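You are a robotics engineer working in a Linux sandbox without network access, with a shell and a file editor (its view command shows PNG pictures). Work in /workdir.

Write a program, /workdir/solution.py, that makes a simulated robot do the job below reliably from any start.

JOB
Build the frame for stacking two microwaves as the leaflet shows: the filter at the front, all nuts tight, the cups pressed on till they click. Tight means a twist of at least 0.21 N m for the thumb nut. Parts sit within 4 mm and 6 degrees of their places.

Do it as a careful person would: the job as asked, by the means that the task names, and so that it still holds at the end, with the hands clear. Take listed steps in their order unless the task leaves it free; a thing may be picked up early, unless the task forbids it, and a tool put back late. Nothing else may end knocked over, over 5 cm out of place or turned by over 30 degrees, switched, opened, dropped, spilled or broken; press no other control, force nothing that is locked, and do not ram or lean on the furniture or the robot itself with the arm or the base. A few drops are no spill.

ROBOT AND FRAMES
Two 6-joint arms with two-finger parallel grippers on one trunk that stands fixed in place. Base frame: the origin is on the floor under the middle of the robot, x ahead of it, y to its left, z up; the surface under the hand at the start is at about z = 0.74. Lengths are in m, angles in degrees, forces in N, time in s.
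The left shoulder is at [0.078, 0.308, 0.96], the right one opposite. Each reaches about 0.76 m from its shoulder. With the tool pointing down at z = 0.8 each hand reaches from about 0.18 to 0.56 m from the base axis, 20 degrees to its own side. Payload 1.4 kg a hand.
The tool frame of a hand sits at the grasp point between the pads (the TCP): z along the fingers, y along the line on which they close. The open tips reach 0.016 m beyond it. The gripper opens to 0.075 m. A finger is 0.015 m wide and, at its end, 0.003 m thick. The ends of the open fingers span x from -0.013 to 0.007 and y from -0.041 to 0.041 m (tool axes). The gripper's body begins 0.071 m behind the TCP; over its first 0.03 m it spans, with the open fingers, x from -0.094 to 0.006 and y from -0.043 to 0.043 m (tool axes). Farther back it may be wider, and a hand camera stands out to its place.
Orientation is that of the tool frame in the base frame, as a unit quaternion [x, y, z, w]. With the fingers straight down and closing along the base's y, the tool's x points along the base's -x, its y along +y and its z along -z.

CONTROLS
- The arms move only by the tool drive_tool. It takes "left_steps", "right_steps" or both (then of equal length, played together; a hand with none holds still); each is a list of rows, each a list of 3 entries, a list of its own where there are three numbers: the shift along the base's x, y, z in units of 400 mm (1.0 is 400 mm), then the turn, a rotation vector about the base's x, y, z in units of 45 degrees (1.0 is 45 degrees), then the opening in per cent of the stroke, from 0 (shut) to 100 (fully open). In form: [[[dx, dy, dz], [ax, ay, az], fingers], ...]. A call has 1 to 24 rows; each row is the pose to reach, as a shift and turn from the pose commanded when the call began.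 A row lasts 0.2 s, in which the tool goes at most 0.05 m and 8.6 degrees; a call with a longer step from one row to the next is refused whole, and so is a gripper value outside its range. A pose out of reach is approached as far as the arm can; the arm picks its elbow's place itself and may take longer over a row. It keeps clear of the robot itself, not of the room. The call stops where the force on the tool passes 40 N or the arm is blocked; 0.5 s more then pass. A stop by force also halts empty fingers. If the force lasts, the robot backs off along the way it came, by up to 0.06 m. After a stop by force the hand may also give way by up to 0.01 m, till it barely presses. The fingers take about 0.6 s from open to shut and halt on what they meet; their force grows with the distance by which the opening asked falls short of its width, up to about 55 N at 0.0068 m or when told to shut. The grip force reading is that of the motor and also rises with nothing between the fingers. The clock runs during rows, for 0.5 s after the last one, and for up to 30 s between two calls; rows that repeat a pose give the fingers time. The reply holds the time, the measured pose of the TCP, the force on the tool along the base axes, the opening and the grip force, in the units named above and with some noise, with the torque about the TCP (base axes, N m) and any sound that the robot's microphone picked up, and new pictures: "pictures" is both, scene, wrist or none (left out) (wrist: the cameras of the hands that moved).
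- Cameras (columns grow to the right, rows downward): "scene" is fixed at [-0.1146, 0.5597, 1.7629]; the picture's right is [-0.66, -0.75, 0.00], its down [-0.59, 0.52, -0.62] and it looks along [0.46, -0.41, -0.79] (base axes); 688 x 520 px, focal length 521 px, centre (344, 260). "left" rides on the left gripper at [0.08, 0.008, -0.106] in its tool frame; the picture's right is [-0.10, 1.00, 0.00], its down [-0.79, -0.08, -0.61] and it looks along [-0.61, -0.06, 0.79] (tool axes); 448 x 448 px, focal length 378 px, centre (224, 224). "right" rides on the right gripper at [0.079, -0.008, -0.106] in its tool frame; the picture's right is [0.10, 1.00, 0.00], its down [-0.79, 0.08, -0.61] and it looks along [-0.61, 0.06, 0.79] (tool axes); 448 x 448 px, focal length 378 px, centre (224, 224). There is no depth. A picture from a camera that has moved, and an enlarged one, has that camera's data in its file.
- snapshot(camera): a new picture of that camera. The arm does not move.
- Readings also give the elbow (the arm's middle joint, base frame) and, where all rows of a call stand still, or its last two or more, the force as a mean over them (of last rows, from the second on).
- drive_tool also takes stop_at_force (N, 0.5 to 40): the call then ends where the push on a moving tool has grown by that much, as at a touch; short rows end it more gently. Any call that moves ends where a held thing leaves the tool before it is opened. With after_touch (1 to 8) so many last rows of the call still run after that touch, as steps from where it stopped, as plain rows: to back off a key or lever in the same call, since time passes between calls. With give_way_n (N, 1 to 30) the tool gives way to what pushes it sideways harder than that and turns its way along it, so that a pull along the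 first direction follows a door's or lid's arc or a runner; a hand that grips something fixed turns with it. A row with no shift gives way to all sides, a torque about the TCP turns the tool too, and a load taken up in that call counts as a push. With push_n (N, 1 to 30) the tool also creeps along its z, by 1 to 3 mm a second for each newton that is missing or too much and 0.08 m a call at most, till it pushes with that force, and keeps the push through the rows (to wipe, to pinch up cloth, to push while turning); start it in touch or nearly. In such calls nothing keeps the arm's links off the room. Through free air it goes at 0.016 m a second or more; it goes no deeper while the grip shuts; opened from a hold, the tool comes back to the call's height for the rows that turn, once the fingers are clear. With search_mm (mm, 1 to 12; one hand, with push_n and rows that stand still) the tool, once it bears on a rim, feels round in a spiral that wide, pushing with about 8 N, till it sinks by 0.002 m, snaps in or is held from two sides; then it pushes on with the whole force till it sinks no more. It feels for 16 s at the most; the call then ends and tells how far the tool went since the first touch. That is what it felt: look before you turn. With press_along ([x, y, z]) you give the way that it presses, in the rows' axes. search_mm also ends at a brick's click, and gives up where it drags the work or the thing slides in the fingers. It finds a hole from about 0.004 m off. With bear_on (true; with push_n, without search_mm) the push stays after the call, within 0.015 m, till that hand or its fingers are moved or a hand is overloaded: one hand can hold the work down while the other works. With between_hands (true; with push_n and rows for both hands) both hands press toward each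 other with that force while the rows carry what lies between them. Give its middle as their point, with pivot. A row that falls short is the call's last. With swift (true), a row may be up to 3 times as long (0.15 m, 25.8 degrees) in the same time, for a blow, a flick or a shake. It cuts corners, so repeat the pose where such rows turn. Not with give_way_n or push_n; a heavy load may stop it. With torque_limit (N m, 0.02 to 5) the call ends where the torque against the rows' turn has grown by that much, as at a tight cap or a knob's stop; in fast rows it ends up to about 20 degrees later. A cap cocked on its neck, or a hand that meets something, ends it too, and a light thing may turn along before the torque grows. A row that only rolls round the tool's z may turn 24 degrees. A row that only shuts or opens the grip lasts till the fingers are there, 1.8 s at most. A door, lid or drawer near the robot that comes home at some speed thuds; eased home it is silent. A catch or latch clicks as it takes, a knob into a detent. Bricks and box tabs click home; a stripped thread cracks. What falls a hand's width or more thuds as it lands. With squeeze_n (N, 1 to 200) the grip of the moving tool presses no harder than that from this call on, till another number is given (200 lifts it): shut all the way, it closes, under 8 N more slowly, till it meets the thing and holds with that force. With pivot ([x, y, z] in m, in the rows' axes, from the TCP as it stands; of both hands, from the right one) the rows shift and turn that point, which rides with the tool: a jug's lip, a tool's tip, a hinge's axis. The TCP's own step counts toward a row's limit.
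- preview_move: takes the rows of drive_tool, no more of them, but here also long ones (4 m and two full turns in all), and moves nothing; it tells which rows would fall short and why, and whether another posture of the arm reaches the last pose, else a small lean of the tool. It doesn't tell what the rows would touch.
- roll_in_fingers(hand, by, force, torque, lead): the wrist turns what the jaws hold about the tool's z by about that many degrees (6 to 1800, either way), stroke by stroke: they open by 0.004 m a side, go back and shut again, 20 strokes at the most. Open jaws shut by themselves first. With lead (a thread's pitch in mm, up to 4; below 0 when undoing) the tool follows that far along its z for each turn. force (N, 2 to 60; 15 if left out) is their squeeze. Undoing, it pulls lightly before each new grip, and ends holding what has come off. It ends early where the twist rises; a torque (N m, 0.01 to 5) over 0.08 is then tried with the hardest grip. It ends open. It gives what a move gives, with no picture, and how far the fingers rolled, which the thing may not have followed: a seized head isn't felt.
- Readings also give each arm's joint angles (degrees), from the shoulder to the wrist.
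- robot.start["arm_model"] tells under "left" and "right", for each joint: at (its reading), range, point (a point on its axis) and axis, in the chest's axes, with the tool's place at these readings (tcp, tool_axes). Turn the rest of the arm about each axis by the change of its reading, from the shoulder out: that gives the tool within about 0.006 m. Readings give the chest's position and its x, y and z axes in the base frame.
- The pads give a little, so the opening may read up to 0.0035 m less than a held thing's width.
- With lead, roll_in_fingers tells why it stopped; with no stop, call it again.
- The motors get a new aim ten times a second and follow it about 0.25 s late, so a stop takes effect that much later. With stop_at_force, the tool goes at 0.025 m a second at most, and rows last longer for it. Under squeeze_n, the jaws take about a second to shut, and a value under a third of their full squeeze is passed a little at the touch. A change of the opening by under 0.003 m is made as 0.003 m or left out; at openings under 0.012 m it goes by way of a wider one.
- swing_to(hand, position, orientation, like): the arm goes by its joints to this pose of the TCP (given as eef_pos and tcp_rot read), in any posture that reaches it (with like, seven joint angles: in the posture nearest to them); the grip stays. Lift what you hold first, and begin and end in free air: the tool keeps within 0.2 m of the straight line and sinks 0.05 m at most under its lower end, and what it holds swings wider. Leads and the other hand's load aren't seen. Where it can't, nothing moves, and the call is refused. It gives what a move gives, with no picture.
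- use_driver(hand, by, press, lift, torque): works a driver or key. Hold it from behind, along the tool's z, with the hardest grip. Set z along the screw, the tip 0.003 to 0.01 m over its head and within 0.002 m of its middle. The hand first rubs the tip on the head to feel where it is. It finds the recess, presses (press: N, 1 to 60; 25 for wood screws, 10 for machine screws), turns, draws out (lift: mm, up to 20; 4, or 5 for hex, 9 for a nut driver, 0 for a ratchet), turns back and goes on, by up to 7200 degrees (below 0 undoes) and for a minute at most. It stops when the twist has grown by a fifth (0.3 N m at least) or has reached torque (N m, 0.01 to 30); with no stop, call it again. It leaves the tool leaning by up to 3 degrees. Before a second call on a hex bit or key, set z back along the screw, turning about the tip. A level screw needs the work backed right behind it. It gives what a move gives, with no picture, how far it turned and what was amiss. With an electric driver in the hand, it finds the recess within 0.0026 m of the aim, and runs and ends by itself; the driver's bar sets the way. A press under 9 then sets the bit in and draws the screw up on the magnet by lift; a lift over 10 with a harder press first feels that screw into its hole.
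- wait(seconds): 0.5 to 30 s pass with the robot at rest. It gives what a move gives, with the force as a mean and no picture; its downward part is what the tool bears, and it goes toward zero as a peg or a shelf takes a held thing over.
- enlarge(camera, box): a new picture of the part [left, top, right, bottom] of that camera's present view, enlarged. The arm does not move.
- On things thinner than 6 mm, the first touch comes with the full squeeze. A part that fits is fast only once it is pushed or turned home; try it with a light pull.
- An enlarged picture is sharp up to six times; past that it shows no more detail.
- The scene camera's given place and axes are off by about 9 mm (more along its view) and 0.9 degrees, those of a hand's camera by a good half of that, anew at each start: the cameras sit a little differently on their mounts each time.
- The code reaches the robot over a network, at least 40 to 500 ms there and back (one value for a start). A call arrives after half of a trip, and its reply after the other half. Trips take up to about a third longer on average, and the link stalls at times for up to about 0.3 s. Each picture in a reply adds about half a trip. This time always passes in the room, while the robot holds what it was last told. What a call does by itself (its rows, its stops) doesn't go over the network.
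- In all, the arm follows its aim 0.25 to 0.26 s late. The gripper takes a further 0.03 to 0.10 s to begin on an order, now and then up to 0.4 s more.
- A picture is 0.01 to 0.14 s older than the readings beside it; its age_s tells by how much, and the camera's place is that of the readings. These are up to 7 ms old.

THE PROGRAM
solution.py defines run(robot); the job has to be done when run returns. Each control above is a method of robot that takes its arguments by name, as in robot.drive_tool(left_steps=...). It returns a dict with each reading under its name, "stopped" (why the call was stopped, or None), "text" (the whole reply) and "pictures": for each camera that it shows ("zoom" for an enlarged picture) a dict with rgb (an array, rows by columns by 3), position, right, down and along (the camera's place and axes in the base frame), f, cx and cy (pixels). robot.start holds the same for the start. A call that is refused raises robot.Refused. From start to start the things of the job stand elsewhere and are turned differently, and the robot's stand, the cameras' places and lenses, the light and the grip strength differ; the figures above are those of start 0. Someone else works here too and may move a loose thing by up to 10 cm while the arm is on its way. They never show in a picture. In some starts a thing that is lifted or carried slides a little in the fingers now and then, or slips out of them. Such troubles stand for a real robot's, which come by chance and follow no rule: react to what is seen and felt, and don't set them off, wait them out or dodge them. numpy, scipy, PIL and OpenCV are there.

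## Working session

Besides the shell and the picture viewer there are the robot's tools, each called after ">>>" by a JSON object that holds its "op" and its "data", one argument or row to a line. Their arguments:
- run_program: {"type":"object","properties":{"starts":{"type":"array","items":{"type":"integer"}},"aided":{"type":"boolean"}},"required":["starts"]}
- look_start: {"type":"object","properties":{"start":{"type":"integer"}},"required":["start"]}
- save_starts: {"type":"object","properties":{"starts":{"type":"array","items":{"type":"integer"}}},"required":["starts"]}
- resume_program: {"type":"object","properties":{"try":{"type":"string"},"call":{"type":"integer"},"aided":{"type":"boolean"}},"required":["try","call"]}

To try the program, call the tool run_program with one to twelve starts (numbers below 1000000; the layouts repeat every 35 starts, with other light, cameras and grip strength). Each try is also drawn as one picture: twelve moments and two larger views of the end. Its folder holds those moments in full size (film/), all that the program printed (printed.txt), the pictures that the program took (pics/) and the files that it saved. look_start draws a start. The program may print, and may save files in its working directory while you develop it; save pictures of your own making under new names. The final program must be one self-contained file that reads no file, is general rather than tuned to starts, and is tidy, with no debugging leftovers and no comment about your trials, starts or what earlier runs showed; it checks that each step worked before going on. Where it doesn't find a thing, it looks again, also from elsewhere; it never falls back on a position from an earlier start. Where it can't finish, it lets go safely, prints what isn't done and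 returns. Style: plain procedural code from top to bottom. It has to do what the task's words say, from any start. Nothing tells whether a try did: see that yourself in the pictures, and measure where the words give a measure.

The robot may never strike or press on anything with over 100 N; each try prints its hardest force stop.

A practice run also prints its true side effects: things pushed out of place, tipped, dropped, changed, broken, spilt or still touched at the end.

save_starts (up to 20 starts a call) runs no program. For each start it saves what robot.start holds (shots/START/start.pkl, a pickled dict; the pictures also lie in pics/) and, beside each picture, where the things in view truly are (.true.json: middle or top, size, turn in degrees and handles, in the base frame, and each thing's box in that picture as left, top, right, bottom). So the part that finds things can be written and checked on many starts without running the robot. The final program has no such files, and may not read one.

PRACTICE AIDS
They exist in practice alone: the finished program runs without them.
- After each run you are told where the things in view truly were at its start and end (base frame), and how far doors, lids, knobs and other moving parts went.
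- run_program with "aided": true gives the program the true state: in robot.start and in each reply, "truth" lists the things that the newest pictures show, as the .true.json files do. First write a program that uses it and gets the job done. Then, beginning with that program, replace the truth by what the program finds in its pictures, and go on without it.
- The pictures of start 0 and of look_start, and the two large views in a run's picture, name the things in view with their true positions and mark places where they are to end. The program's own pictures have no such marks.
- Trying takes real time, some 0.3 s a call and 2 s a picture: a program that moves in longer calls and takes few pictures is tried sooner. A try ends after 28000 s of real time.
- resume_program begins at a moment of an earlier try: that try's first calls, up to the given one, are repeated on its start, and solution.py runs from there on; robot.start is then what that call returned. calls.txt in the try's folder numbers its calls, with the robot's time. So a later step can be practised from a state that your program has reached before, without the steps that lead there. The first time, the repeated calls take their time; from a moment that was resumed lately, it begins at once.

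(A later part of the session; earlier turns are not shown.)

View /workdir/m.png

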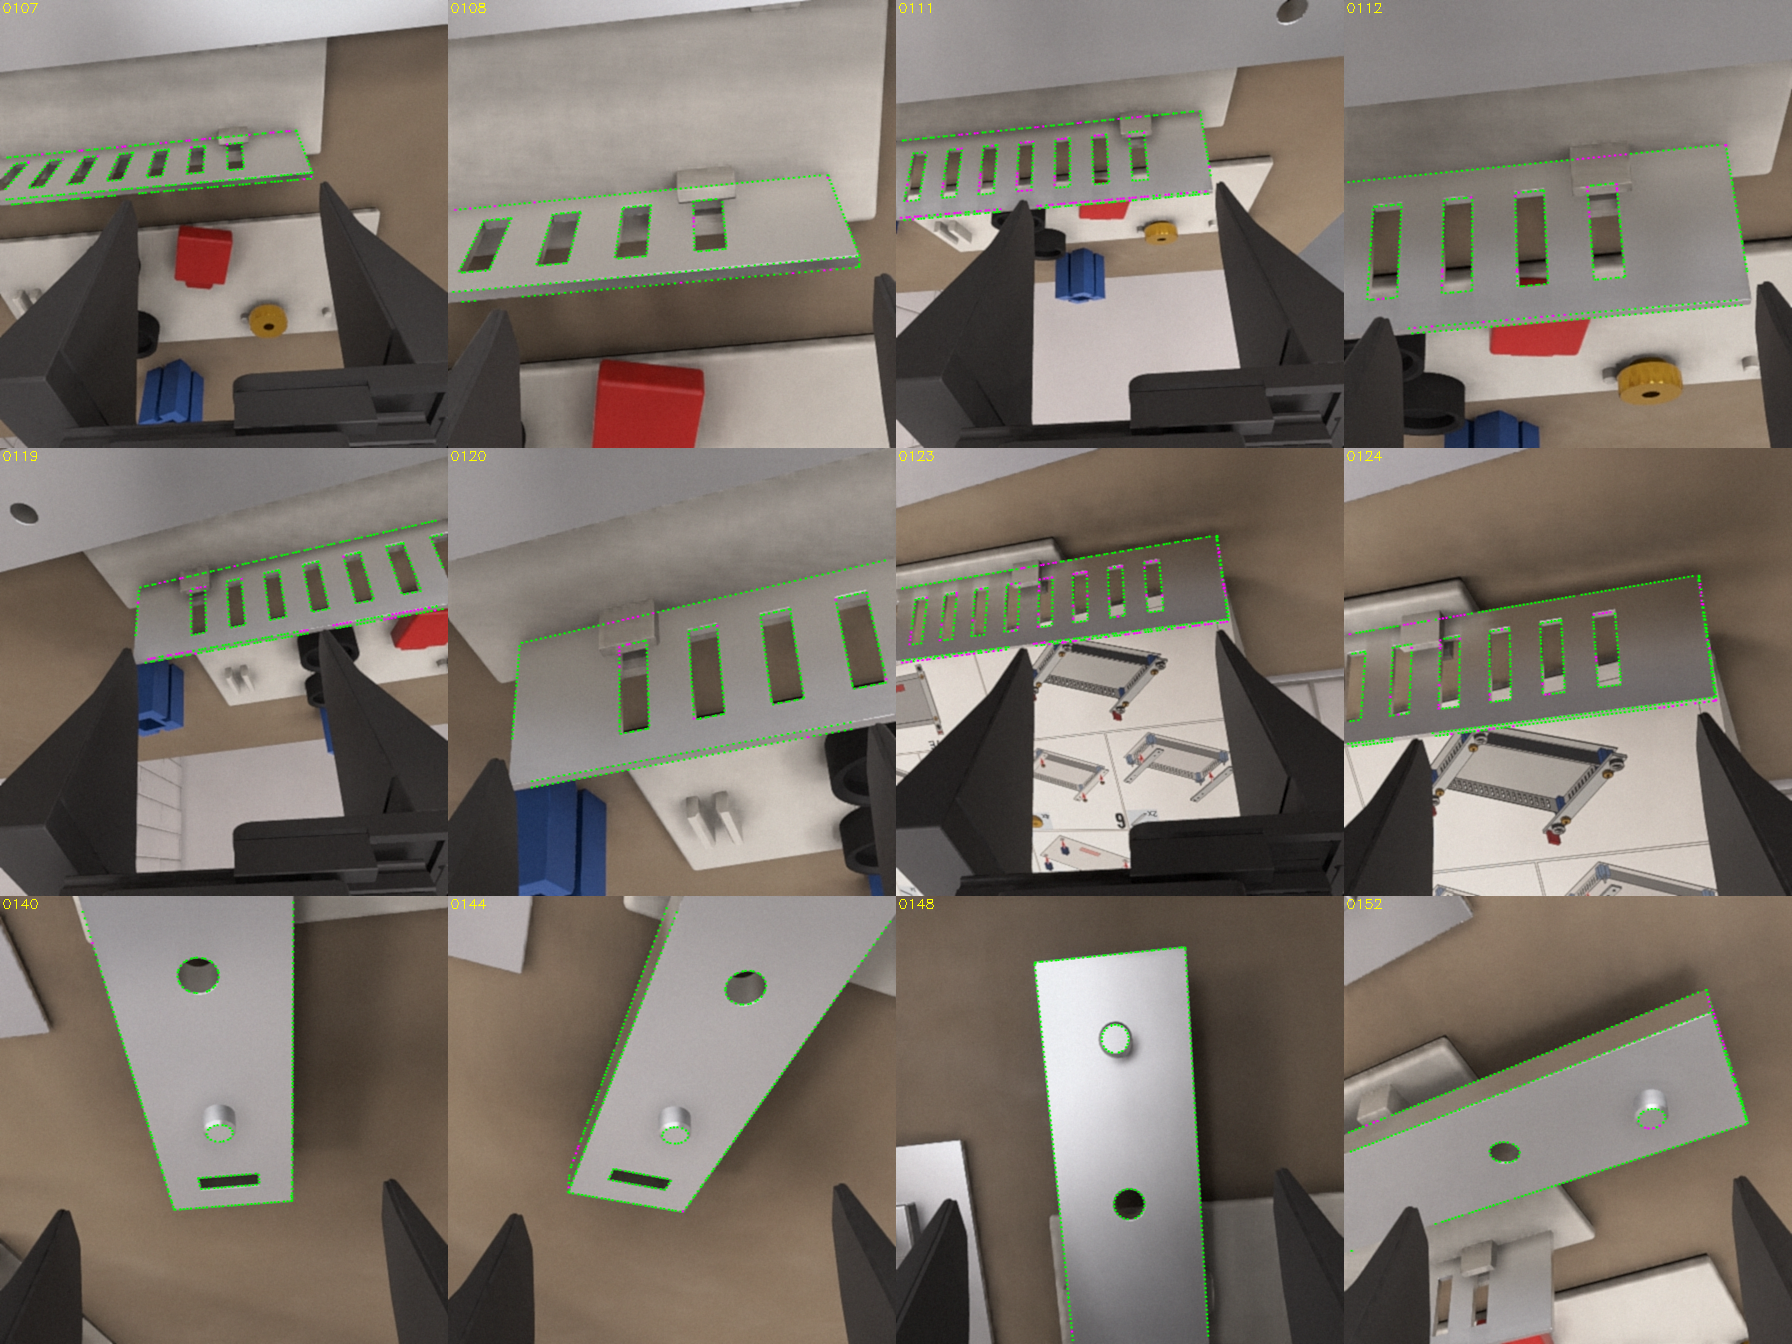

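```bash
cd /workdir; wc -l src/*.py dev/*.py; cat src/10_geometry.py src/20_shapes.py
```

```text
   158 src/10_geometry.py
   180 src/20_shapes.py
   188 src/30_filter.py
   234 src/40_vision.py
   115 src/45_discover.py
   252 src/50_motion.py
    66 src/60_survey.py
    25 dev/base0.py
    82 dev/base1.py
    11 dev/build.py
    32 dev/cal.py
    59 dev/cal0.py
    30 dev/cal1.py
    23 dev/cal2.py
    58 dev/cal3.py
    38 dev/dims.py
    32 dev/e1.py
    23 dev/e2.py
    27 dev/e3.py
     9 dev/e4.py
    28 dev/e5.py
    35 dev/e6.py
    12 dev/e7.py
    52 dev/harness.py
    29 dev/kin.py
    60 dev/lib.py
    14 dev/mont.py
    25 dev/rect0.py
     8 dev/show.py
    17 dev/t10.py
     8 dev/t11.py
    12 dev/t12.py
    13 dev/t13.py
    17 dev/t14.py
    18 dev/t15.py
    11 dev/t2.py
    13 dev/t3.py
    23 dev/t4.py
    22 dev/t5.py
    13 dev/t6.py
    16 dev/t7.py
    33 dev/t8.py
    16 dev/t9.py
    18 dev/t_cal.py
    17 dev/tab.py
    87 dev/vis0.py
  2259 total
"""Builds the stacking frame for two microwaves with two soft arms.

One Kalman filter holds the errors of both arms and cameras and the pose of
every part. Edge models of the parts, fitted to the pictures, feed it.
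Lengths are in metres, joint angles in degrees, poses are 4 x 4 matrices.
"""
import math

import cv2
import numpy as np
from scipy.ndimage import gaussian_filter1d
from scipy.spatial import ConvexHull
from scipy.spatial.transform import Rotation

MM = 0.001
DEG = math.pi / 180
TABLE = 0.74
SIDE = {'left': 1, 'right': -1}
OTHER = {'left': 'right', 'right': 'left'}
RANDOM = np.random.default_rng(1)


# ---------------------------------------------------------------- poses

def shift(x=0.0, y=0.0, z=0.0):
    pose = np.eye(4)
    pose[:3, 3] = x, y, z
    return pose


def turn(axis, degrees):
    i, j = (axis + 1) % 3, (axis + 2) % 3
    pose = np.eye(4)
    pose[i, i] = pose[j, j] = math.cos(degrees * DEG)
    pose[j, i] = math.sin(degrees * DEG)
    pose[i, j] = -pose[j, i]
    return pose


def twist(six):
    """The pose that a shift and a rotation vector stand for."""
    pose = shift(*six[:3])
    pose[:3, :3] = cv2.Rodrigues(np.array(six[3:], float))[0]
    return pose


def untwist(pose):
    return np.r_[pose[:3, 3], Rotation.from_matrix(pose[:3, :3]).as_rotvec()]


def inverse(pose):
    back = np.eye(4)
    back[:3, :3] = pose[:3, :3].T
    back[:3, 3] = -pose[:3, :3].T @ pose[:3, 3]
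    return back


def adjoint(pose):
    """Carries a small twist from a pose's own axes into its parent's."""
    out = np.zeros((6, 6))
    out[:3, :3] = out[3:, 3:] = pose[:3, :3]
    out[:3, 3:] = np.cross(pose[:3, 3], pose[:3, :3].T).T
    return out


def moved(pose, points):
    return np.asarray(points, float) @ pose[:3, :3].T + pose[:3, 3]


def between(a, b, share):
    step = untwist(inverse(a) @ b)
    return a @ twist(step * share)


def angle_between(a, b):
    cosine = (np.sum(a[:3, :3] * b[:3, :3]) - 1) / 2
    return math.acos(min(1.0, max(-1.0, cosine))) / DEG


def spread(x, y, z, about_x, about_y, about_z):
    """A covariance from deviations in millimetres and degrees."""
    return np.diag(np.array([x * MM, y * MM, z * MM,
                             about_x * DEG, about_y * DEG, about_z * DEG]) ** 2)


DOWN = turn(1, 180)


def pointing(yaw=0.0, tilt=0.0, side=0.0):
    """The tool turned by yaw, its fingers tilted forward and sideways from straight down."""
    return turn(2, yaw) @ turn(0, side) @ turn(1, -tilt) @ DOWN


# ---------------------------------------------------------------- arm kinematics

LOW = np.array([-148.0, -88, 19, -88, 2, -118])
HIGH = np.array([173.0, 118, 175, 88, 178, 118])
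JOINT_AXIS = (2, 1, 1, 1, 0, 2)
FLANGE = shift(-0.044, 0, -0.1663) @ DOWN


def arm_frames(hand, q):
    """The frame behind each of the six joints, then the tool's."""
    s = SIDE[hand]
    frames = [shift(0.06, 0.3 * s, 0.96) @ turn(2, -s * q[0])]
    frames.append(frames[-1] @ shift(0.02) @ turn(1, q[1]))
    frames.append(frames[-1] @ shift(z=0.264) @ turn(1, q[2] - 90))
    frames.append(frames[-1] @ shift(0.245, 0, 0.06) @ turn(1, q[3] - 90))
    frames.append(frames[-1] @ shift(z=-0.074) @ turn(0, s * (q[4] - 90)))
    frames.append(frames[-1] @ turn(2, s * q[5]))
    frames.append(frames[-1] @ FLANGE)
    return np.array(frames)


def joint_twists(hand, frames):
    """One column for each joint: the twist about the origin for a radian of it."""
    s = SIDE[hand]
    axes = frames[range(6), :3, JOINT_AXIS] * np.array([-s, 1, 1, 1, s, s])[:, None]
    return np.c_[np.cross(frames[:6, :3, 3], axes), axes].T


def arm_joints(hand, tool):
    """The joint angles for a tool pose, or None out of reach."""
    s = SIDE[hand]
    wrist = tool[:3, 3] - 0.044 * tool[:3, 0] - 0.1663 * tool[:3, 2] - [0.06, 0.3 * s, 0.96]
    swing = math.atan2(wrist[1], wrist[0]) / DEG
    local = turn(2, -swing) @ tool
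    pitch = math.atan2(local[0, 2], -local[2, 2])
    side = math.asin(min(1.0, max(-1.0, local[1, 2]))) / DEG
    out = math.hypot(wrist[0], wrist[1]) - 0.02 - 0.074 * math.sin(pitch)
    up = wrist[2] + 0.074 * math.cos(pitch)
    upper, fore = 0.264, math.hypot(0.245, 0.06)
    cosine = (out ** 2 + up ** 2 - upper ** 2 - fore ** 2) / (2 * upper * fore)
    if abs(cosine) > 1:
        return None
    bend = math.acos(cosine)
    shoulder = math.atan2(out, up) - math.atan2(fore * math.sin(bend), upper + fore * cosine)
    elbow = bend + math.atan2(0.06, 0.245)
    rest = turn(0, -side) @ turn(1, pitch / DEG) @ local @ DOWN
    return np.array([-s * swing, shoulder / DEG, elbow / DEG, 180 - (pitch + shoulder + elbow) / DEG,
                     90 + s * side, s * math.atan2(rest[1, 0], rest[0, 0]) / DEG])


def weight_torques(hand, q, load=None):
    """What the arm's weight, and a load (mass, place in the tool frame), do to each joint."""
    frames = arm_frames(hand, q)
    at = frames[:, :3, 3]
    masses = [(1, 1.3, (at[1] + at[2]) / 2), (2, 0.9, (at[2] + at[3]) / 2),
              (3, 0.45, (at[3] + at[4]) / 2), (4, 0.35, at[4]),
              (5, 0.8, moved(frames[6], (-0.044, 0, -0.1)))]
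    if load:
        masses.append((5, load[0], moved(frames[6], load[1])))
    wrenches = np.zeros((6, 6))
    for last, mass, place in masses:
        wrenches[:last + 1] += 9.81 * mass * np.array([0, 0, -1, -place[1], place[0], 0])
    return np.sum(wrenches * joint_twists(hand, frames).T, axis=1)


# ---------------------------------------------------------------- shapes, in millimetres

def block(x, y, z):
    return np.array([(a, b, c) for a in x for b in y for c in z], float)


def ring(x, y, z, radius, count=48):
    angles = np.linspace(0, 2 * math.pi, count + 1)
    return np.c_[x + radius * np.cos(angles), y + radius * np.sin(angles), np.full(count + 1, z)]


def drum(x, y, z, radius):
    return np.vstack([ring(x, y, end, radius, 12)[:-1] for end in z])


def outline(corners):
    return [np.array([a, b], float) for a, b in zip(corners, list(corners[1:]) + [corners[0]])]


def rectangle(x, y, z):
    return outline([(x[0], y[0], z), (x[1], y[0], z), (x[1], y[1], z), (x[0], y[1], z)])


def uprights(corners, z):
    return [np.array([(x, y, z[0]), (x, y, z[1])], float) for x, y in corners]


def block_edges(x, y, z):
    return rectangle(x, y, z[0]) + rectangle(x, y, z[1]) + uprights([(a, b) for a in x for b in y], z)


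def hull_planes(points):
    """Rows (normal, offset) that are negative inside the points' hull, in metres."""
    return np.unique(np.round(ConvexHull(np.asarray(points) * MM).equations, 6), axis=0)


def filling(corners, step):
    """Balls (x, y, z, radius) that roughly fill the box round some corners, in metres."""
    low, high = corners.min(axis=0), corners.max(axis=0)
    radius = min((high - low).min() / 2, step / 2)
    axes = [np.linspace(a + radius, b - radius, int(math.ceil((b - a - 2 * radius) / step)) + 1)
            for a, b in zip(low, high)]
    return np.array([(*centre, radius) for centre in block(*axes)]) * MM


def shape(solids, edges=(), rounds=(), mass=0.0):
    """Convex solids for hiding and touching, sampled edges, and upright cylinders for their outlines."""
    points, tangents, groups = [np.zeros((0, 3))], [np.zeros((0, 3))], []
    for group, line in enumerate(edges):
        for a, b in zip(line[:-1], line[1:]):
            length = np.linalg.norm(b - a)
            count = int(math.ceil(length / (0.7 if length < 60 else 1.5)))
            points.append(a + (b - a) * (np.arange(count)[:, None] + 0.5) / count)
            tangents.append(np.tile((b - a) / length, (count, 1)))
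            groups += [group] * count
    corners = np.vstack(solids)
    return dict(points=np.vstack(points) * MM, tangents=np.vstack(tangents), groups=np.array(groups, int),
                rounds=np.array(rounds, float) * MM, solids=[hull_planes(solid) for solid in solids],
                corners=corners * MM, size=np.ptp(corners, axis=0).max() * MM, mass=mass,
                balls=np.vstack([filling(solid, 12) for solid in solids]))


STUDS = [(x, y) for x in (-130, 130) for y in (-230, 230)]


def plate_shape():
    solids = [block((-160, 160), (-260, 260), (0, 3))]
    edges = rectangle((-159.7, 159.7), (-259.7, 259.7), 2.7) + rectangle((-110, -70), (-70, 70), 3.4)
    for x, y in STUDS:
        boss = (x - 9.5, x + 9.5), (y - 9.5, y + 9.5), (3, 11)
        solids += [block(*boss), drum(x, y, (3, 83), 4)]
        edges += [ring(x, y, 82.7, 3.45, 16)]
    return shape(solids, edges, [(x, y, 14, 81, 3.9) for x, y in STUDS])


def pillar_shape():
    edges = []
    for quarter in range(4):
        face = []
        for z in (-25, 25):
            face += [np.array(pair, float) for pair in (
                [(20, -20, z), (20, -3.3, z)], [(20, 3.3, z), (20, 20, z)], [(10.4, -10.4, z), (10.4, 10.4, z)])]
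        face += uprights([(20, 20)], (-25, 25)) + uprights([(20, -2), (20, 2)], (-21, 21))
        edges += [moved(turn(2, 90 * quarter), line) for line in face]
    return shape([block((-20, 20), (-20, 20), (-25, 25))], edges, mass=0.05)


def panel_shape(length, mass):
    sides = (-length / 2, length / 2), (-1.5, 1.5), (-24, 24)
    return shape([block(*sides)], block_edges(*sides), mass=mass)


def rail_shape():
    sides = (-204.5, 232.5), (-22.5, 22.5), (-5, 5)
    edges = block_edges(*sides) + rectangle((213.5, 220.5), (-10.25, 10.25), 5)
    edges += [ring(x, 0, 5, 4.9, 24) for x in (-130, 130)] + [ring(x, 0, 12, 4.75, 24) for x in (-180, 180)]
    return shape([block(*sides)] + [drum(x, 0, (5, 12), 4.75) for x in (-180, 180)], edges, mass=0.2)


def nut_shape():
    edges = [ring(0, 0, z, radius) for z in (-7.25, 7.25) for radius in (14.2, 4.25)]
    return shape([drum(0, 0, (-7.25, 7.25), 14.2)], edges, [(0, 0, -7, 7, 14.4)], mass=0.02)


def cup_shape():
    edges = [ring(0, 0, -9, 20), ring(0, 0, 9, 20), ring(0, 0, 9, 15)]
    return shape([drum(0, 0, (-9, 9), 20)], edges, [(0, 0, -9, 9, 20)], mass=0.02)


def stop_shape():
    body, tongue = ((-7, 7), (-18, 18), (-15.5, 24.5)), ((-2.75, 2.75), (-9.5, 9.5), (-24.5, -15.5))
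    return shape([block(*body), block(*tongue)], block_edges(*body) + block_edges(*tongue), mass=0.02)


SHAPE = {
    'plate': plate_shape(), 'pillar': pillar_shape(), 'rail': rail_shape(),
    'short vent': panel_shape(230, 0.04), 'long vent': panel_shape(430, 0.07), 'filter': panel_shape(430, 0.07),
    'nut': nut_shape(), 'cup': cup_shape(), 'stop': stop_shape(),
}

# A finger's cross-sections in the tool frame: z, x from, x to, thickness.
FINGER = np.array([(16, -7, 5, 3), (0, -20, 5, 6), (-22, -40, 4, 11), (-38, -60, 3, 19), (-57, -97, 2, 27)], float)
FINGER_SOLIDS = {s: [hull_planes(np.vstack([block((a, b), (0, s * thick), (z,)) for z, a, b, thick in FINGER[i:i + 2]]))
                     for i in range(len(FINGER) - 1)] for s in (1, -1)}
TOOL_BLOCKS = [block((-97, 2), (-46, 46), (-85, -57)), block((-75, -13), (-31, 31), (-200, -85)),
               block((-142, -75), (-31, 31), (-215, -140)), block((70, 101), (-20, 20), (-135, -106)),
               block((-15, 75), (-16, 16), (-160, -128))]
LINK_BLOCKS = {1: block((-40, 40), (-45, 45), (-35, 300)), 2: block((-35, 280), (-42, 42), (-30, 98)),
               3: block((-35, 35), (-35, 35), (-100, 30))}
ROBOT_BLOCKS = [block((-400, 158), (-440, 440), (845, 895)), block((-60, 60), (-80, 80), (895, 1400))] + [
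    block((10, 110), (y - 50, y + 50), (895, 1000)) for y in (-300, 300)]


def finger_balls():
    balls = []
    for z in (14.5, 10, 5, 0, -6, -13, -21, -30, -40, -50):
        a, b, thick = (np.interp(-z, -FINGER[:, 0], FINGER[:, i]) for i in (1, 2, 3))
        for x in np.linspace(a + thick / 2, b - thick / 2, int((b - a) / max(thick, 5)) + 1):
            balls.append((x, thick / 2, z, thick / 2))
    return np.array(balls) * MM


FINGER_BALLS = finger_balls()
TOOL_BALLS = np.vstack([filling(corners, 26) for corners in TOOL_BLOCKS])
LINK_BALLS = {link: filling(corners, 80) for link, corners in LINK_BLOCKS.items()}
TOOL_SOLIDS = [hull_planes(corners) for corners in TOOL_BLOCKS]
LINK_SOLIDS = {link: hull_planes(corners) for link, corners in LINK_BLOCKS.items()}
ROBOT_SOLIDS = [hull_planes(corners) for corners in ROBOT_BLOCKS]
TABLE_SOLID = hull_planes(block((100, 1200), (-1000, 1000), (600, 740)))


def placed(planes, pose, grow=0.0):
    planes = planes @ inverse(pose)
    planes[:, 3] -= grow
    return planes


def arm_solids(hand, grow=0.0):
    frames = true_frames(hand, true_joints(hand))
    solids = [placed(planes, frames[link], grow) for link, planes in LINK_SOLIDS.items()]
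    solids += [placed(planes, frames[6], grow) for planes in TOOL_SOLIDS]
    for s, pieces in FINGER_SOLIDS.items():
        solids += [placed(planes, frames[6] @ shift(y=s * ARM[hand]['opening'] / 2), grow) for planes in pieces]
    return solids


def body_solids(name, grow=0.0):
    pose = where(name)
    return [placed(planes, pose, grow) for planes in SHAPE[BODY[name]['kind']]['solids']]


def things():
    return [name for name, body in BODY.items() if body['kind']]


def bundle(solids):
    """All planes in one array, with the row at which each solid begins."""
    return np.vstack(solids), np.cumsum([0] + [len(planes) for planes in solids[:-1]])
```

```bash
cd /workdir; cat src/30_filter.py src/40_vision.py
```

```text
# ---------------------------------------------------------------- the filter

SIZE = 228
BODY = {}    # name: kind, parent, pose in the parent's frame, columns in the filter
ARM = {}     # hand: readings, command, error terms, what it holds
FILTER = {}  # covariance, free columns
ARM_TERMS = np.r_[[0.0] * 6, 0.045, 0.1, 0.3, 0.9, 0.16, -0.1, [0.0] * 6]
ARM_TERMS_SPREAD = np.r_[[2.5] * 6, 0.03, 0.06, 0.25, 0.4, 0.08, 0.08, [0.04] * 6]
POSTURE = ('q', 'rounding', 'swung')
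WANDER = np.array([0.03, 0.03, 0.04, 0.05, 0.05, 0.07])


def put_body(name, kind, parent, pose, cov):
    """Enters a body, or enters it anew, knowing nothing of it but this."""
    columns = BODY[name]['columns'] if name in BODY else FILTER['free'].pop()
    BODY[name] = dict(kind=kind, parent=parent, pose=pose, columns=columns)
    FILTER['cov'][columns] = FILTER['cov'][:, columns] = 0
    FILTER['cov'][columns, columns] = cov


def forget(name):
    FILTER['free'].append(BODY.pop(name)['columns'])


def loosen(name, cov):
    columns = BODY[name]['columns']
    FILTER['cov'][columns, columns] += cov


def weight_of(hand):
    held = ARM[hand]['held']
    return held and (SHAPE[BODY[held]['kind']]['mass'] * ARM[hand]['share'], BODY[held]['pose'][:3, 3])


def error_terms(hand, q):
    """How zero offsets, flex, backlash and wander add to the joint readings."""
    torques, each = weight_torques(hand, q, weight_of(hand)), np.eye(6)
    return np.c_[each, np.diag(torques)[:, 1:5], each[3] * math.tanh(torques[3] / 0.3), each[0] * ARM[hand]['swung'], each]


def joint_errors(hand, q):
    return error_terms(hand, q) @ ARM[hand]['terms']


def true_joints(hand):
    return ARM[hand]['q'] + joint_errors(hand, ARM[hand]['q'])


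def true_frames(hand, q):
    return BODY[hand + ' base']['pose'] @ arm_frames(hand, q)


def locate(name):
    """A body's or hand's pose in the room, and its twist's derivative by the filter's state."""
    if name is None:
        return np.eye(4), np.zeros((6, SIZE))
    if name in SIDE:
        arm = ARM[name]
        terms = error_terms(name, arm['q'])
        frames = true_frames(name, arm['q'] + terms @ arm['terms'])
        slope = locate(name + ' base')[1]
        slope[:, arm['columns']] = joint_twists(name, frames) @ terms * DEG
        return frames[6] @ arm['rounding'], slope
    pose, slope = locate(BODY[name]['parent'])
    pose = pose @ BODY[name]['pose']
    slope[:, BODY[name]['columns']] = adjoint(pose)
    return pose, slope


def where(name):
    if name is None or name in SIDE:
        return locate(name)[0]
    return where(BODY[name]['parent']) @ BODY[name]['pose']


def relative(name, frame):
    """A body's pose in another's frame, with the derivative of its twist in its own axes."""
    pose, slope = locate(name)
    base, base_slope = locate(frame)
    return inverse(base) @ pose, adjoint(inverse(pose)) @ (slope - base_slope)


def doubt(name, frame):
    slope = relative(name, frame)[1]
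    return slope @ FILTER['cov'] @ slope.T


def correct(change):
    for body in BODY.values():
        body['pose'] = body['pose'] @ twist(change[body['columns']])
    for arm in ARM.values():
        arm['terms'] = arm['terms'] + change[arm['columns']]


def fuse(name, frame, measured, information, pull=0.0):
    """Takes in a measured pose of one body in another's frame."""
    pose, slope = relative(name, frame)
    cross = FILTER['cov'] @ slope.T
    gain = cross @ np.linalg.inv(np.eye(6) + 1.002 * information @ slope @ cross)
    cov = FILTER['cov'] - gain @ information @ cross.T
    FILTER['cov'] = (cov + cov.T) / 2
    correct(gain @ (pull + information @ untwist(inverse(pose) @ measured)))


def adjust(prior, sightings):
    """Solves for the state from a prior (covariance, poses, arm terms) and all plate sightings at once."""
    cov, poses, terms = prior
    now = {hand: {key: arm[key] for key in POSTURE} for hand, arm in ARM.items()}
    for _ in range(3):
        normal, gradient, back = np.zeros((SIZE, SIZE)), np.zeros(SIZE), np.zeros(SIZE)
        for name, pose in poses.items():
            back[BODY[name]['columns']] = untwist(inverse(BODY[name]['pose']) @ pose)
        for hand, arm in ARM.items():
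            back[arm['columns']] = terms[hand] - arm['terms']
        for hand, posture, fit in sightings:
            ARM[hand].update(posture)
            pose, slope = relative('plate', hand + ' camera')
            wander = slope[:, ARM[hand]['columns']][:, -6:] * WANDER
            slope[:, ARM[hand]['columns']][:, -6:] = 0
            blur = np.linalg.inv(np.eye(6) + fit['information'] @ wander @ wander.T)
            normal += slope.T @ blur @ fit['information'] @ slope
            gradient += slope.T @ blur @ (fit['pull'] + fit['information'] @ untwist(inverse(pose) @ fit['pose']))
        blend = np.linalg.inv(np.eye(SIZE) + cov @ normal)
        correct(blend @ (cov @ gradient + back))
    FILTER['cov'] = (blend @ cov + cov @ blend.T) / 2
    for hand, posture in now.items():
        ARM[hand].update(posture)


def assume(name, frame, pose, cov):
    """Takes in that a body has about this pose in another's frame."""
    fuse(name, frame, pose, np.linalg.inv(cov))


def attach(name, parent):
    """Lets a body ride with another from now on."""
    pose, slope = relative(name, parent)
    step = np.eye(SIZE)
    step[BODY[name]['columns']] = slope
    FILTER['cov'] = step @ FILTER['cov'] @ step.T
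    BODY[name].update(parent=parent, pose=pose)


def take_readings(reply):
    """Notes where the arms are; their wander is forgotten as the joints move on."""
    for hand, arm in ARM.items():
        q = np.array(reply[hand + '_joint angles'], float)[[0, 1, 3, 4, 5, 6]]
        read = shift(*reply[hand + '_eef_pos'])
        read[:3, :3] = Rotation.from_quat(reply[hand + '_tcp_rot']).as_matrix()
        travel = q - arm.get('q', q)
        keep = np.exp(-np.linalg.norm(travel) / 40 - 0.05 * (np.abs(travel).max() > 0.15))
        wander = slice(arm['columns'].stop - 6, arm['columns'].stop)
        FILTER['cov'][wander] *= keep
        FILTER['cov'][:, wander] *= keep
        FILTER['cov'][wander, wander] += np.diag(WANDER ** 2 * (1 - keep ** 2))
        arm['terms'][-6:] *= keep
        arm.update(q=q, read=read, rounding=inverse(arm_frames(hand, q)[6]) @ read,
                   swung=float(np.clip(arm['swung'] + travel[0] / 0.14, -1, 1)),
                   opening=reply[hand + '_opening'], squeeze=reply[hand + '_gripper_force'],
                   force=np.array(reply[hand + '_contact_force'], float))


def camera_pose(picture):
    pose = shift(*picture['position'])
    axes = np.array([picture['right'], picture['down'], picture['along']], float).T
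    pose[:3, :3] = Rotation.from_matrix(axes).as_matrix()
    return pose


def start_filter(start):
    for table in (BODY, ARM, FILTER):
        table.clear()
    count = len(ARM_TERMS)
    FILTER.update(cov=np.zeros((SIZE, SIZE)), free=[slice(i - 6, i) for i in range(SIZE, 2 * count, -6)])
    for hand, columns in zip(SIDE, (slice(0, count), slice(count, 2 * count))):
        FILTER['cov'][columns, columns] = np.diag(ARM_TERMS_SPREAD ** 2)
        ARM[hand] = dict(columns=columns, terms=ARM_TERMS.copy(), held=None, share=1.0, swung=0.0, grip=100.0)
        foot = shift(0.06, 0.3 * SIDE[hand], 0.96)
        to_foot = adjoint(foot)
        put_body(hand + ' base', None, None, foot @ turn(1, -0.9) @ inverse(foot),
                 to_foot @ spread(3, 3, 5, 0.5, 0.4, 0.3) @ to_foot.T)
    take_readings(start)
    for hand, arm in ARM.items():
        mount = inverse(arm['read']) @ camera_pose(start['pictures'][hand])
        put_body(hand + ' camera', None, hand, mount, spread(3, 3, 7, 0.6, 0.6, 0.6))
        arm.update(command=arm['read'], mount=mount, synced=False, lag=FRICTION.copy(), way=np.zeros(6))


# ---------------------------------------------------------------- fitting edges to pictures

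def opponent(rgb):
    red, green, blue = np.moveaxis(rgb.astype(np.float32), 2, 0)
    return np.dstack([(red + green + blue) / 3, (red - blue) * 0.6, (red + blue - 2 * green) * 0.35])


def make_view(picture, camera):
    """Edges are found in the picture's tones, but placed in linear light, where blur does not shift them."""
    rgb = picture['rgb']
    return dict(camera=camera, rgb=rgb, f=picture['f'], centre=np.array([picture['cx'], picture['cy']]),
                size=np.array(rgb.shape[1::-1]), tones=opponent(rgb), light=opponent(((rgb + 14.0) / 269) ** 2.4))


def project(view, points):
    """Pixels of points given in the camera's frame."""
    return points[..., :2] / np.maximum(points[..., 2:], MM) * view['f'] + view['centre']


def in_picture(view, points, border=4):
    pixels = project(view, points)
    return (points[..., 2] > 0.02) & np.all((pixels > border) & (pixels < view['size'] - border), axis=-1)


def hidden(eye, points, solids, slack=0.0):
    """Which points have a solid between them and the eye, more than the slack before them."""
    planes, starts = bundle(solids)
    near = planes[:, :3] @ eye + planes[:, 3]
    far = points @ planes[:, :3].T + planes[:, 3]
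    cut = near / (near - far + 1e-12)
    enter = np.maximum.reduceat(np.where(near > 0, np.where(far > 0, 2, cut), -1), starts, axis=1)
    leave = np.minimum.reduceat(np.where((near <= 0) & (far > 0), cut, 1), starts, axis=1)
    before = 1 - slack / np.linalg.norm(points - eye, axis=1, keepdims=True)
    return np.any((enter > 0) & (enter < np.minimum(leave, before)), axis=1)


def in_sight(view, points, name=None):
    """Which points of the room nothing known hides from the camera, the named body apart."""
    eye = where(view['camera'])[:3, 3]
    columns = BODY[view['camera']]['columns']
    grow = MM + math.sqrt(FILTER['cov'][columns, columns][0, 0])
    robot = ROBOT_SOLIDS + arm_solids('left', grow) + arm_solids('right', grow)
    seen = ~hidden(eye, points, robot)
    others = [planes for other in things() if other != name for planes in body_solids(other)]
    return seen & ~hidden(eye, points, others, 4 * MM) if others else seen


def edge_samples(view, name, pose, spacing):
    """Visible points on a body's edges, with tangents and edge numbers; pose is in the camera's frame."""
    form = SHAPE[BODY[name]['kind']]
    eye = inverse(pose)[:3, 3]
    points, tangents, groups = [form['points']], [form['tangents']], [form['groups']]
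    for number, (x, y, low, high, radius) in enumerate(form['rounds']):
        distance = math.hypot(eye[0] - x, eye[1] - y)
        heights = np.arange(low + 0.5 * MM, high, 0.7 * MM)
        for side in (0, 1) if distance > radius * 1.2 else ():
            angle = math.atan2(eye[1] - y, eye[0] - x) + (2 * side - 1) * math.acos(radius / distance)
            points.append(block([x + radius * math.cos(angle)], [y + radius * math.sin(angle)], heights))
            tangents.append(np.tile((0, 0, 1.0), (len(heights), 1)))
            groups.append(np.full(len(heights), 500 + 2 * number + side))
    points, tangents, groups = np.vstack(points), np.vstack(tangents), np.concatenate(groups)
    keep = np.flatnonzero(in_picture(view, moved(pose, points)))
    if len(keep) > 1:
        steps = np.linalg.norm(np.diff(project(view, moved(pose, points[keep])), axis=0), axis=1)
        walked = np.cumsum(np.where(np.diff(keep) == 1, np.minimum(steps, spacing), 0))
        keep = keep[1:][np.diff(walked // spacing, prepend=0) > 0]
    keep = keep[~hidden(eye, points[keep], [placed(planes, np.eye(4), -0.3 * MM) for planes in form['solids']])]
    keep = keep[in_sight(view, moved(where(view['camera']) @ pose, points[keep]), name)]
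    return points[keep], tangents[keep], groups[keep]


def edge_geometry(view, pose, points, tangents):
    """Pixels, their edge normals, and how the pixels move along those with the body's twist and scale."""
    seen = moved(pose, points)
    pixels = project(view, seen)
    along = project(view, moved(pose, points + tangents * 1e-4)) - pixels
    normals = np.c_[along[:, 1], -along[:, 0]] / (np.linalg.norm(along, axis=1, keepdims=True) + 1e-12)
    rate = np.c_[normals, -np.sum(normals * seen[:, :2], axis=1) / seen[:, 2]] * view['f'] / seen[:, 2:]
    rate = rate @ pose[:3, :3]
    return pixels, normals, np.c_[rate, np.cross(points, rate), np.sum(rate * points, axis=1)]


def nearest_edges(view, pixels, normals, reach):
    """How far along each normal the picture's edge lies, and how strong it is."""
    offsets = np.arange(-reach - 3, reach + 4)
    along = np.c_[-normals[:, 1], normals[:, 0]]
    grid = (pixels[:, None, None] - 0.5 + normals[:, None, None] * offsets[:, None]
            + along[:, None, None] * np.array([-1.5, -0.5, 0.5, 1.5])[:, None, None])
    grid = grid.reshape(len(pixels), -1, 2).astype(np.float32)
    strips = cv2.remap(view['light'], grid, None, cv2.INTER_LINEAR, borderMode=cv2.BORDER_REPLICATE)
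    strips = strips.reshape(len(pixels), 4, len(offsets), 3).mean(axis=1)
    slopes = np.linalg.norm(gaussian_filter1d(strips, 0.8, axis=1, order=1), axis=2)
    before, middle, after = slopes[:, 2:-4], slopes[:, 3:-3], slopes[:, 4:-2]
    peaks = middle * (middle >= before) * (middle >= after) * 112 / strips[:, 3:-3, 0] ** 0.583
    best = np.argmax(peaks / (peaks + 4) * np.exp(-0.5 * (offsets[3:-3] / (0.7 * reach)) ** 2), axis=1)
    a, b, c = (values[np.arange(len(best)), best] for values in (before, middle, after))
    fine = np.clip(0.5 * (a - c) / np.minimum(a - 2 * b + c, -1e-6), -0.6, 0.6)
    return best - reach + fine, peaks[np.arange(len(best)), best]


def edge_map(view):
    """For twelve directions of the normal and each pixel, the nearest edge pixel of that direction."""
    if 'edges' not in view:
        smooth = cv2.GaussianBlur(view['tones'], (0, 0), 1.0)
        dx, dy = cv2.Sobel(smooth, cv2.CV_32F, 1, 0), cv2.Sobel(smooth, cv2.CV_32F, 0, 1)
        edges = cv2.Canny(dx.astype(np.int16), dy.astype(np.int16), 12, 22, L2gradient=True) > 0
        angle = np.arctan2(2 * (dx * dy).sum(axis=2), (dx * dx - dy * dy).sum(axis=2)) / 2 / math.pi * 12
        maps = []
        for direction in range(12):
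            own = edges & (np.abs((angle - direction + 6) % 12 - 6) < 1.1)
            labels = cv2.distanceTransformWithLabels(np.uint8(~own), cv2.DIST_L2, 3, labelType=cv2.DIST_LABEL_PIXEL)[1]
            maps.append(np.float32(np.vstack([(-999, -999), np.argwhere(own)[:, ::-1] + 0.5]))[labels])
        view['edges'] = np.array(maps)
    return view['edges']


def search_edges(view, name, pose, cov):
    """A few good poses within a covariance of this one: many random starts are drawn to the nearest edges."""
    points, tangents, groups = edge_samples(view, name, pose, 4)
    if len(points) < 12:
        return []
    pick = np.argsort(RANDOM.random(len(points)) * np.sqrt(np.bincount(groups)[groups]))[:120]
    points = points[pick]
    _, normals, rates = edge_geometry(view, pose, points, tangents[pick])
    rates = rates[:, :6]
    width = math.sqrt(np.trace(rates.T @ rates @ cov) / len(points))
    if width < 0.7:
        return []
    direction = np.round(np.arctan2(normals[:, 1], normals[:, 0]) / math.pi * 12).astype(int) % 12
    outer = (rates[:, :, None] * rates[:, None, :]).reshape(-1, 36)
    prior = np.linalg.inv(cov)
    count = int(np.clip(60 * width, 80, 1200))
    twists = RANDOM.normal(size=(count, 6)) @ np.linalg.cholesky(cov).T * 1.2
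    scales = 2 * max(width / 2, 1) ** RANDOM.random((count, 1))
    for step in range(13):
        turned = pose[:3, :3] @ Rotation.from_rotvec(twists[:, 3:]).as_matrix()
        seen = points @ turned.transpose(0, 2, 1) + moved(pose, twists[:, :3])[:, None]
        pixels = project(view, seen)
        column, row = np.moveaxis(np.clip(pixels, 0, view['size'] - 1).astype(int), 2, 0)
        gaps = edge_map(view)[direction, row, column] - pixels
        squares = np.sum(gaps ** 2, axis=2)
        scores = np.mean(1 / (1 + squares / (2.5 if step > 7 else 6)), axis=1)
        order = np.argsort(0.003 * np.sum((twists @ prior) * twists, axis=1) - scores)
        if step == 12:
            break
        weights = 0.3 / scales ** 2 / (1 + squares / scales ** 2) ** 2
        normal = (weights @ outer).reshape(-1, 6, 6) + 2 * prior
        gradient = (weights * np.sum(gaps * normals, axis=2)) @ rates - twists @ prior * (step > 3)
        twists = twists + np.linalg.solve(normal, gradient[:, :, None])[:, :, 0]
        scales = np.maximum(scales * 0.7, 1.5)
        if step in (3, 5, 7):
            twists, scales = twists[order[:len(order) // 3 + 8]], scales[order[:len(order) // 3 + 8]]
    best = []
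    for six in twists[order]:
        if all(np.abs(rates @ (six - other)).max() > 2.5 for other in best):
            best.append(six)
    return [pose @ twist(six) for six in best[:3]]


def fit_edges(view, name, pose, expected, cov):
    """Refines a pose in the camera's frame; gives it with the picture's information and its support."""
    prior = np.linalg.inv(cov)
    size = SHAPE[BODY[name]['kind']]['size']
    points, tangents, groups = edge_samples(view, name, pose, 4)
    if len(points) < 12:
        return None
    member = groups[:, None] == np.unique(groups)
    unsure = np.where(np.unique(groups) >= 500, 0.4 * MM, 0.1 * MM)
    for reach, tolerance in ((4, 1.5), (3, 1.0), (2, 0.7)):
        pixels, normals, rates = edge_geometry(view, pose, points, tangents)
        gaps, strength = nearest_edges(view, pixels, normals, reach)
        bias = 0.2 ** 2 + (unsure * view['f'] / np.linalg.norm(moved(pose, points), axis=1).mean()) ** 2
        offset = untwist(inverse(expected) @ pose)
        step = np.zeros(6)
        for _ in range(3):
            left = gaps - rates[:, :6] @ step
            weights = (strength > 1.2) / (0.25 ** 2 + (1.5 / (strength + 1e-3)) ** 2) / (1 + (left / tolerance) ** 2) ** 2
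            table = np.c_[rates, gaps]
            shared = (member * weights[:, None]).T @ table
            normal = (table.T * weights) @ table - (shared.T / (1 / bias + weights @ member)) @ shared
            normal -= np.outer(normal[:, 6], normal[6]) / (normal[6, 6] + (size / (0.3 * MM)) ** 2)
            information, pull = normal[:6, :6], normal[:6, 7] + normal[:6, :6] @ offset
            step = np.linalg.solve(information + prior, pull) - offset
        pose = pose @ twist(step)
    left = gaps - rates[:, :6] @ step
    good = (strength > 1.5) & (np.abs(left) < 0.8 + member @ np.sqrt(bias))
    blur = np.linalg.inv(np.eye(6) + information @ spread(0.08, 0.08, 0.08, *[0.15 * MM / size / DEG] * 3))
    offset = offset + step
    return dict(pose=pose, information=blur @ information, pull=blur @ (pull - information @ offset),
                support=good.mean(), count=len(good),
                surprise=math.sqrt(offset @ prior @ offset),
                dbg=(pixels + normals * gaps[:, None], good, points, groups, left, strength, normals))  #dbg


def match(view, name, guesses=(), around=None):
    """Fits a body where it is expected, or else around each of some guesses at its pose in the room."""
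    camera = where(view['camera'])
    expected = inverse(camera) @ where(name)
    cov = doubt(name, view['camera']) + spread(0.05, 0.05, 0.05, 0.02, 0.02, 0.02)
    starts = []
    for pose in [inverse(camera) @ guess for guess in guesses] or [expected]:
        starts += [pose] + search_edges(view, name, pose, around if guesses else cov)
    fits = [fit_edges(view, name, pose, expected, cov) for pose in starts]
    return max(filter(None, fits), key=lambda fit: fit['support'] - 0.002 * fit['surprise'] ** 2, default=None)


def sight(view, name, guesses=(), around=None, support=0.5):
    """Measures a body in a picture: True if it is found, False if not, None if it is out of view."""
    fit = match(view, name, guesses, around)
    found = fit and bool(fit['support'] >= support and fit['surprise'] < 6)
    dbg_sight(view, name, fit, found)  #dbg
    if found:
        fuse(name, view['camera'], fit['pose'], fit['information'], fit['pull'])
    return found


def colour_mask(view, colour):
    if colour not in view:
        red, green, blue = np.moveaxis(cv2.GaussianBlur(view['rgb'].astype(np.float32), (0, 0), 0.8) + 4, 2, 0)
        view.update(red=(red > 2.1 * green) & (red > 2.1 * blue) & (green < 1.35 * blue) & (red > 50),
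                    blue=(blue > 1.7 * red) & (blue > 1.3 * green) & (blue > 35),
                    orange=(red > 2.0 * blue) & (green > 1.6 * blue) & (red > 50),
                    black=np.maximum(red, np.maximum(green, blue)) < 62)
    return np.float32(view[colour])


def on_level(view, pixels, height):
    """The points of a level plane that some pixels show."""
    camera = where(view['camera'])
    pixels = np.atleast_2d(pixels)
    rays = np.c_[(pixels - view['centre']) / view['f'], np.ones(len(pixels))] @ camera[:3, :3].T
    return camera[:3, 3] + rays * (height - camera[2, 3]) / np.minimum(rays[:, 2:], -1e-3)
```

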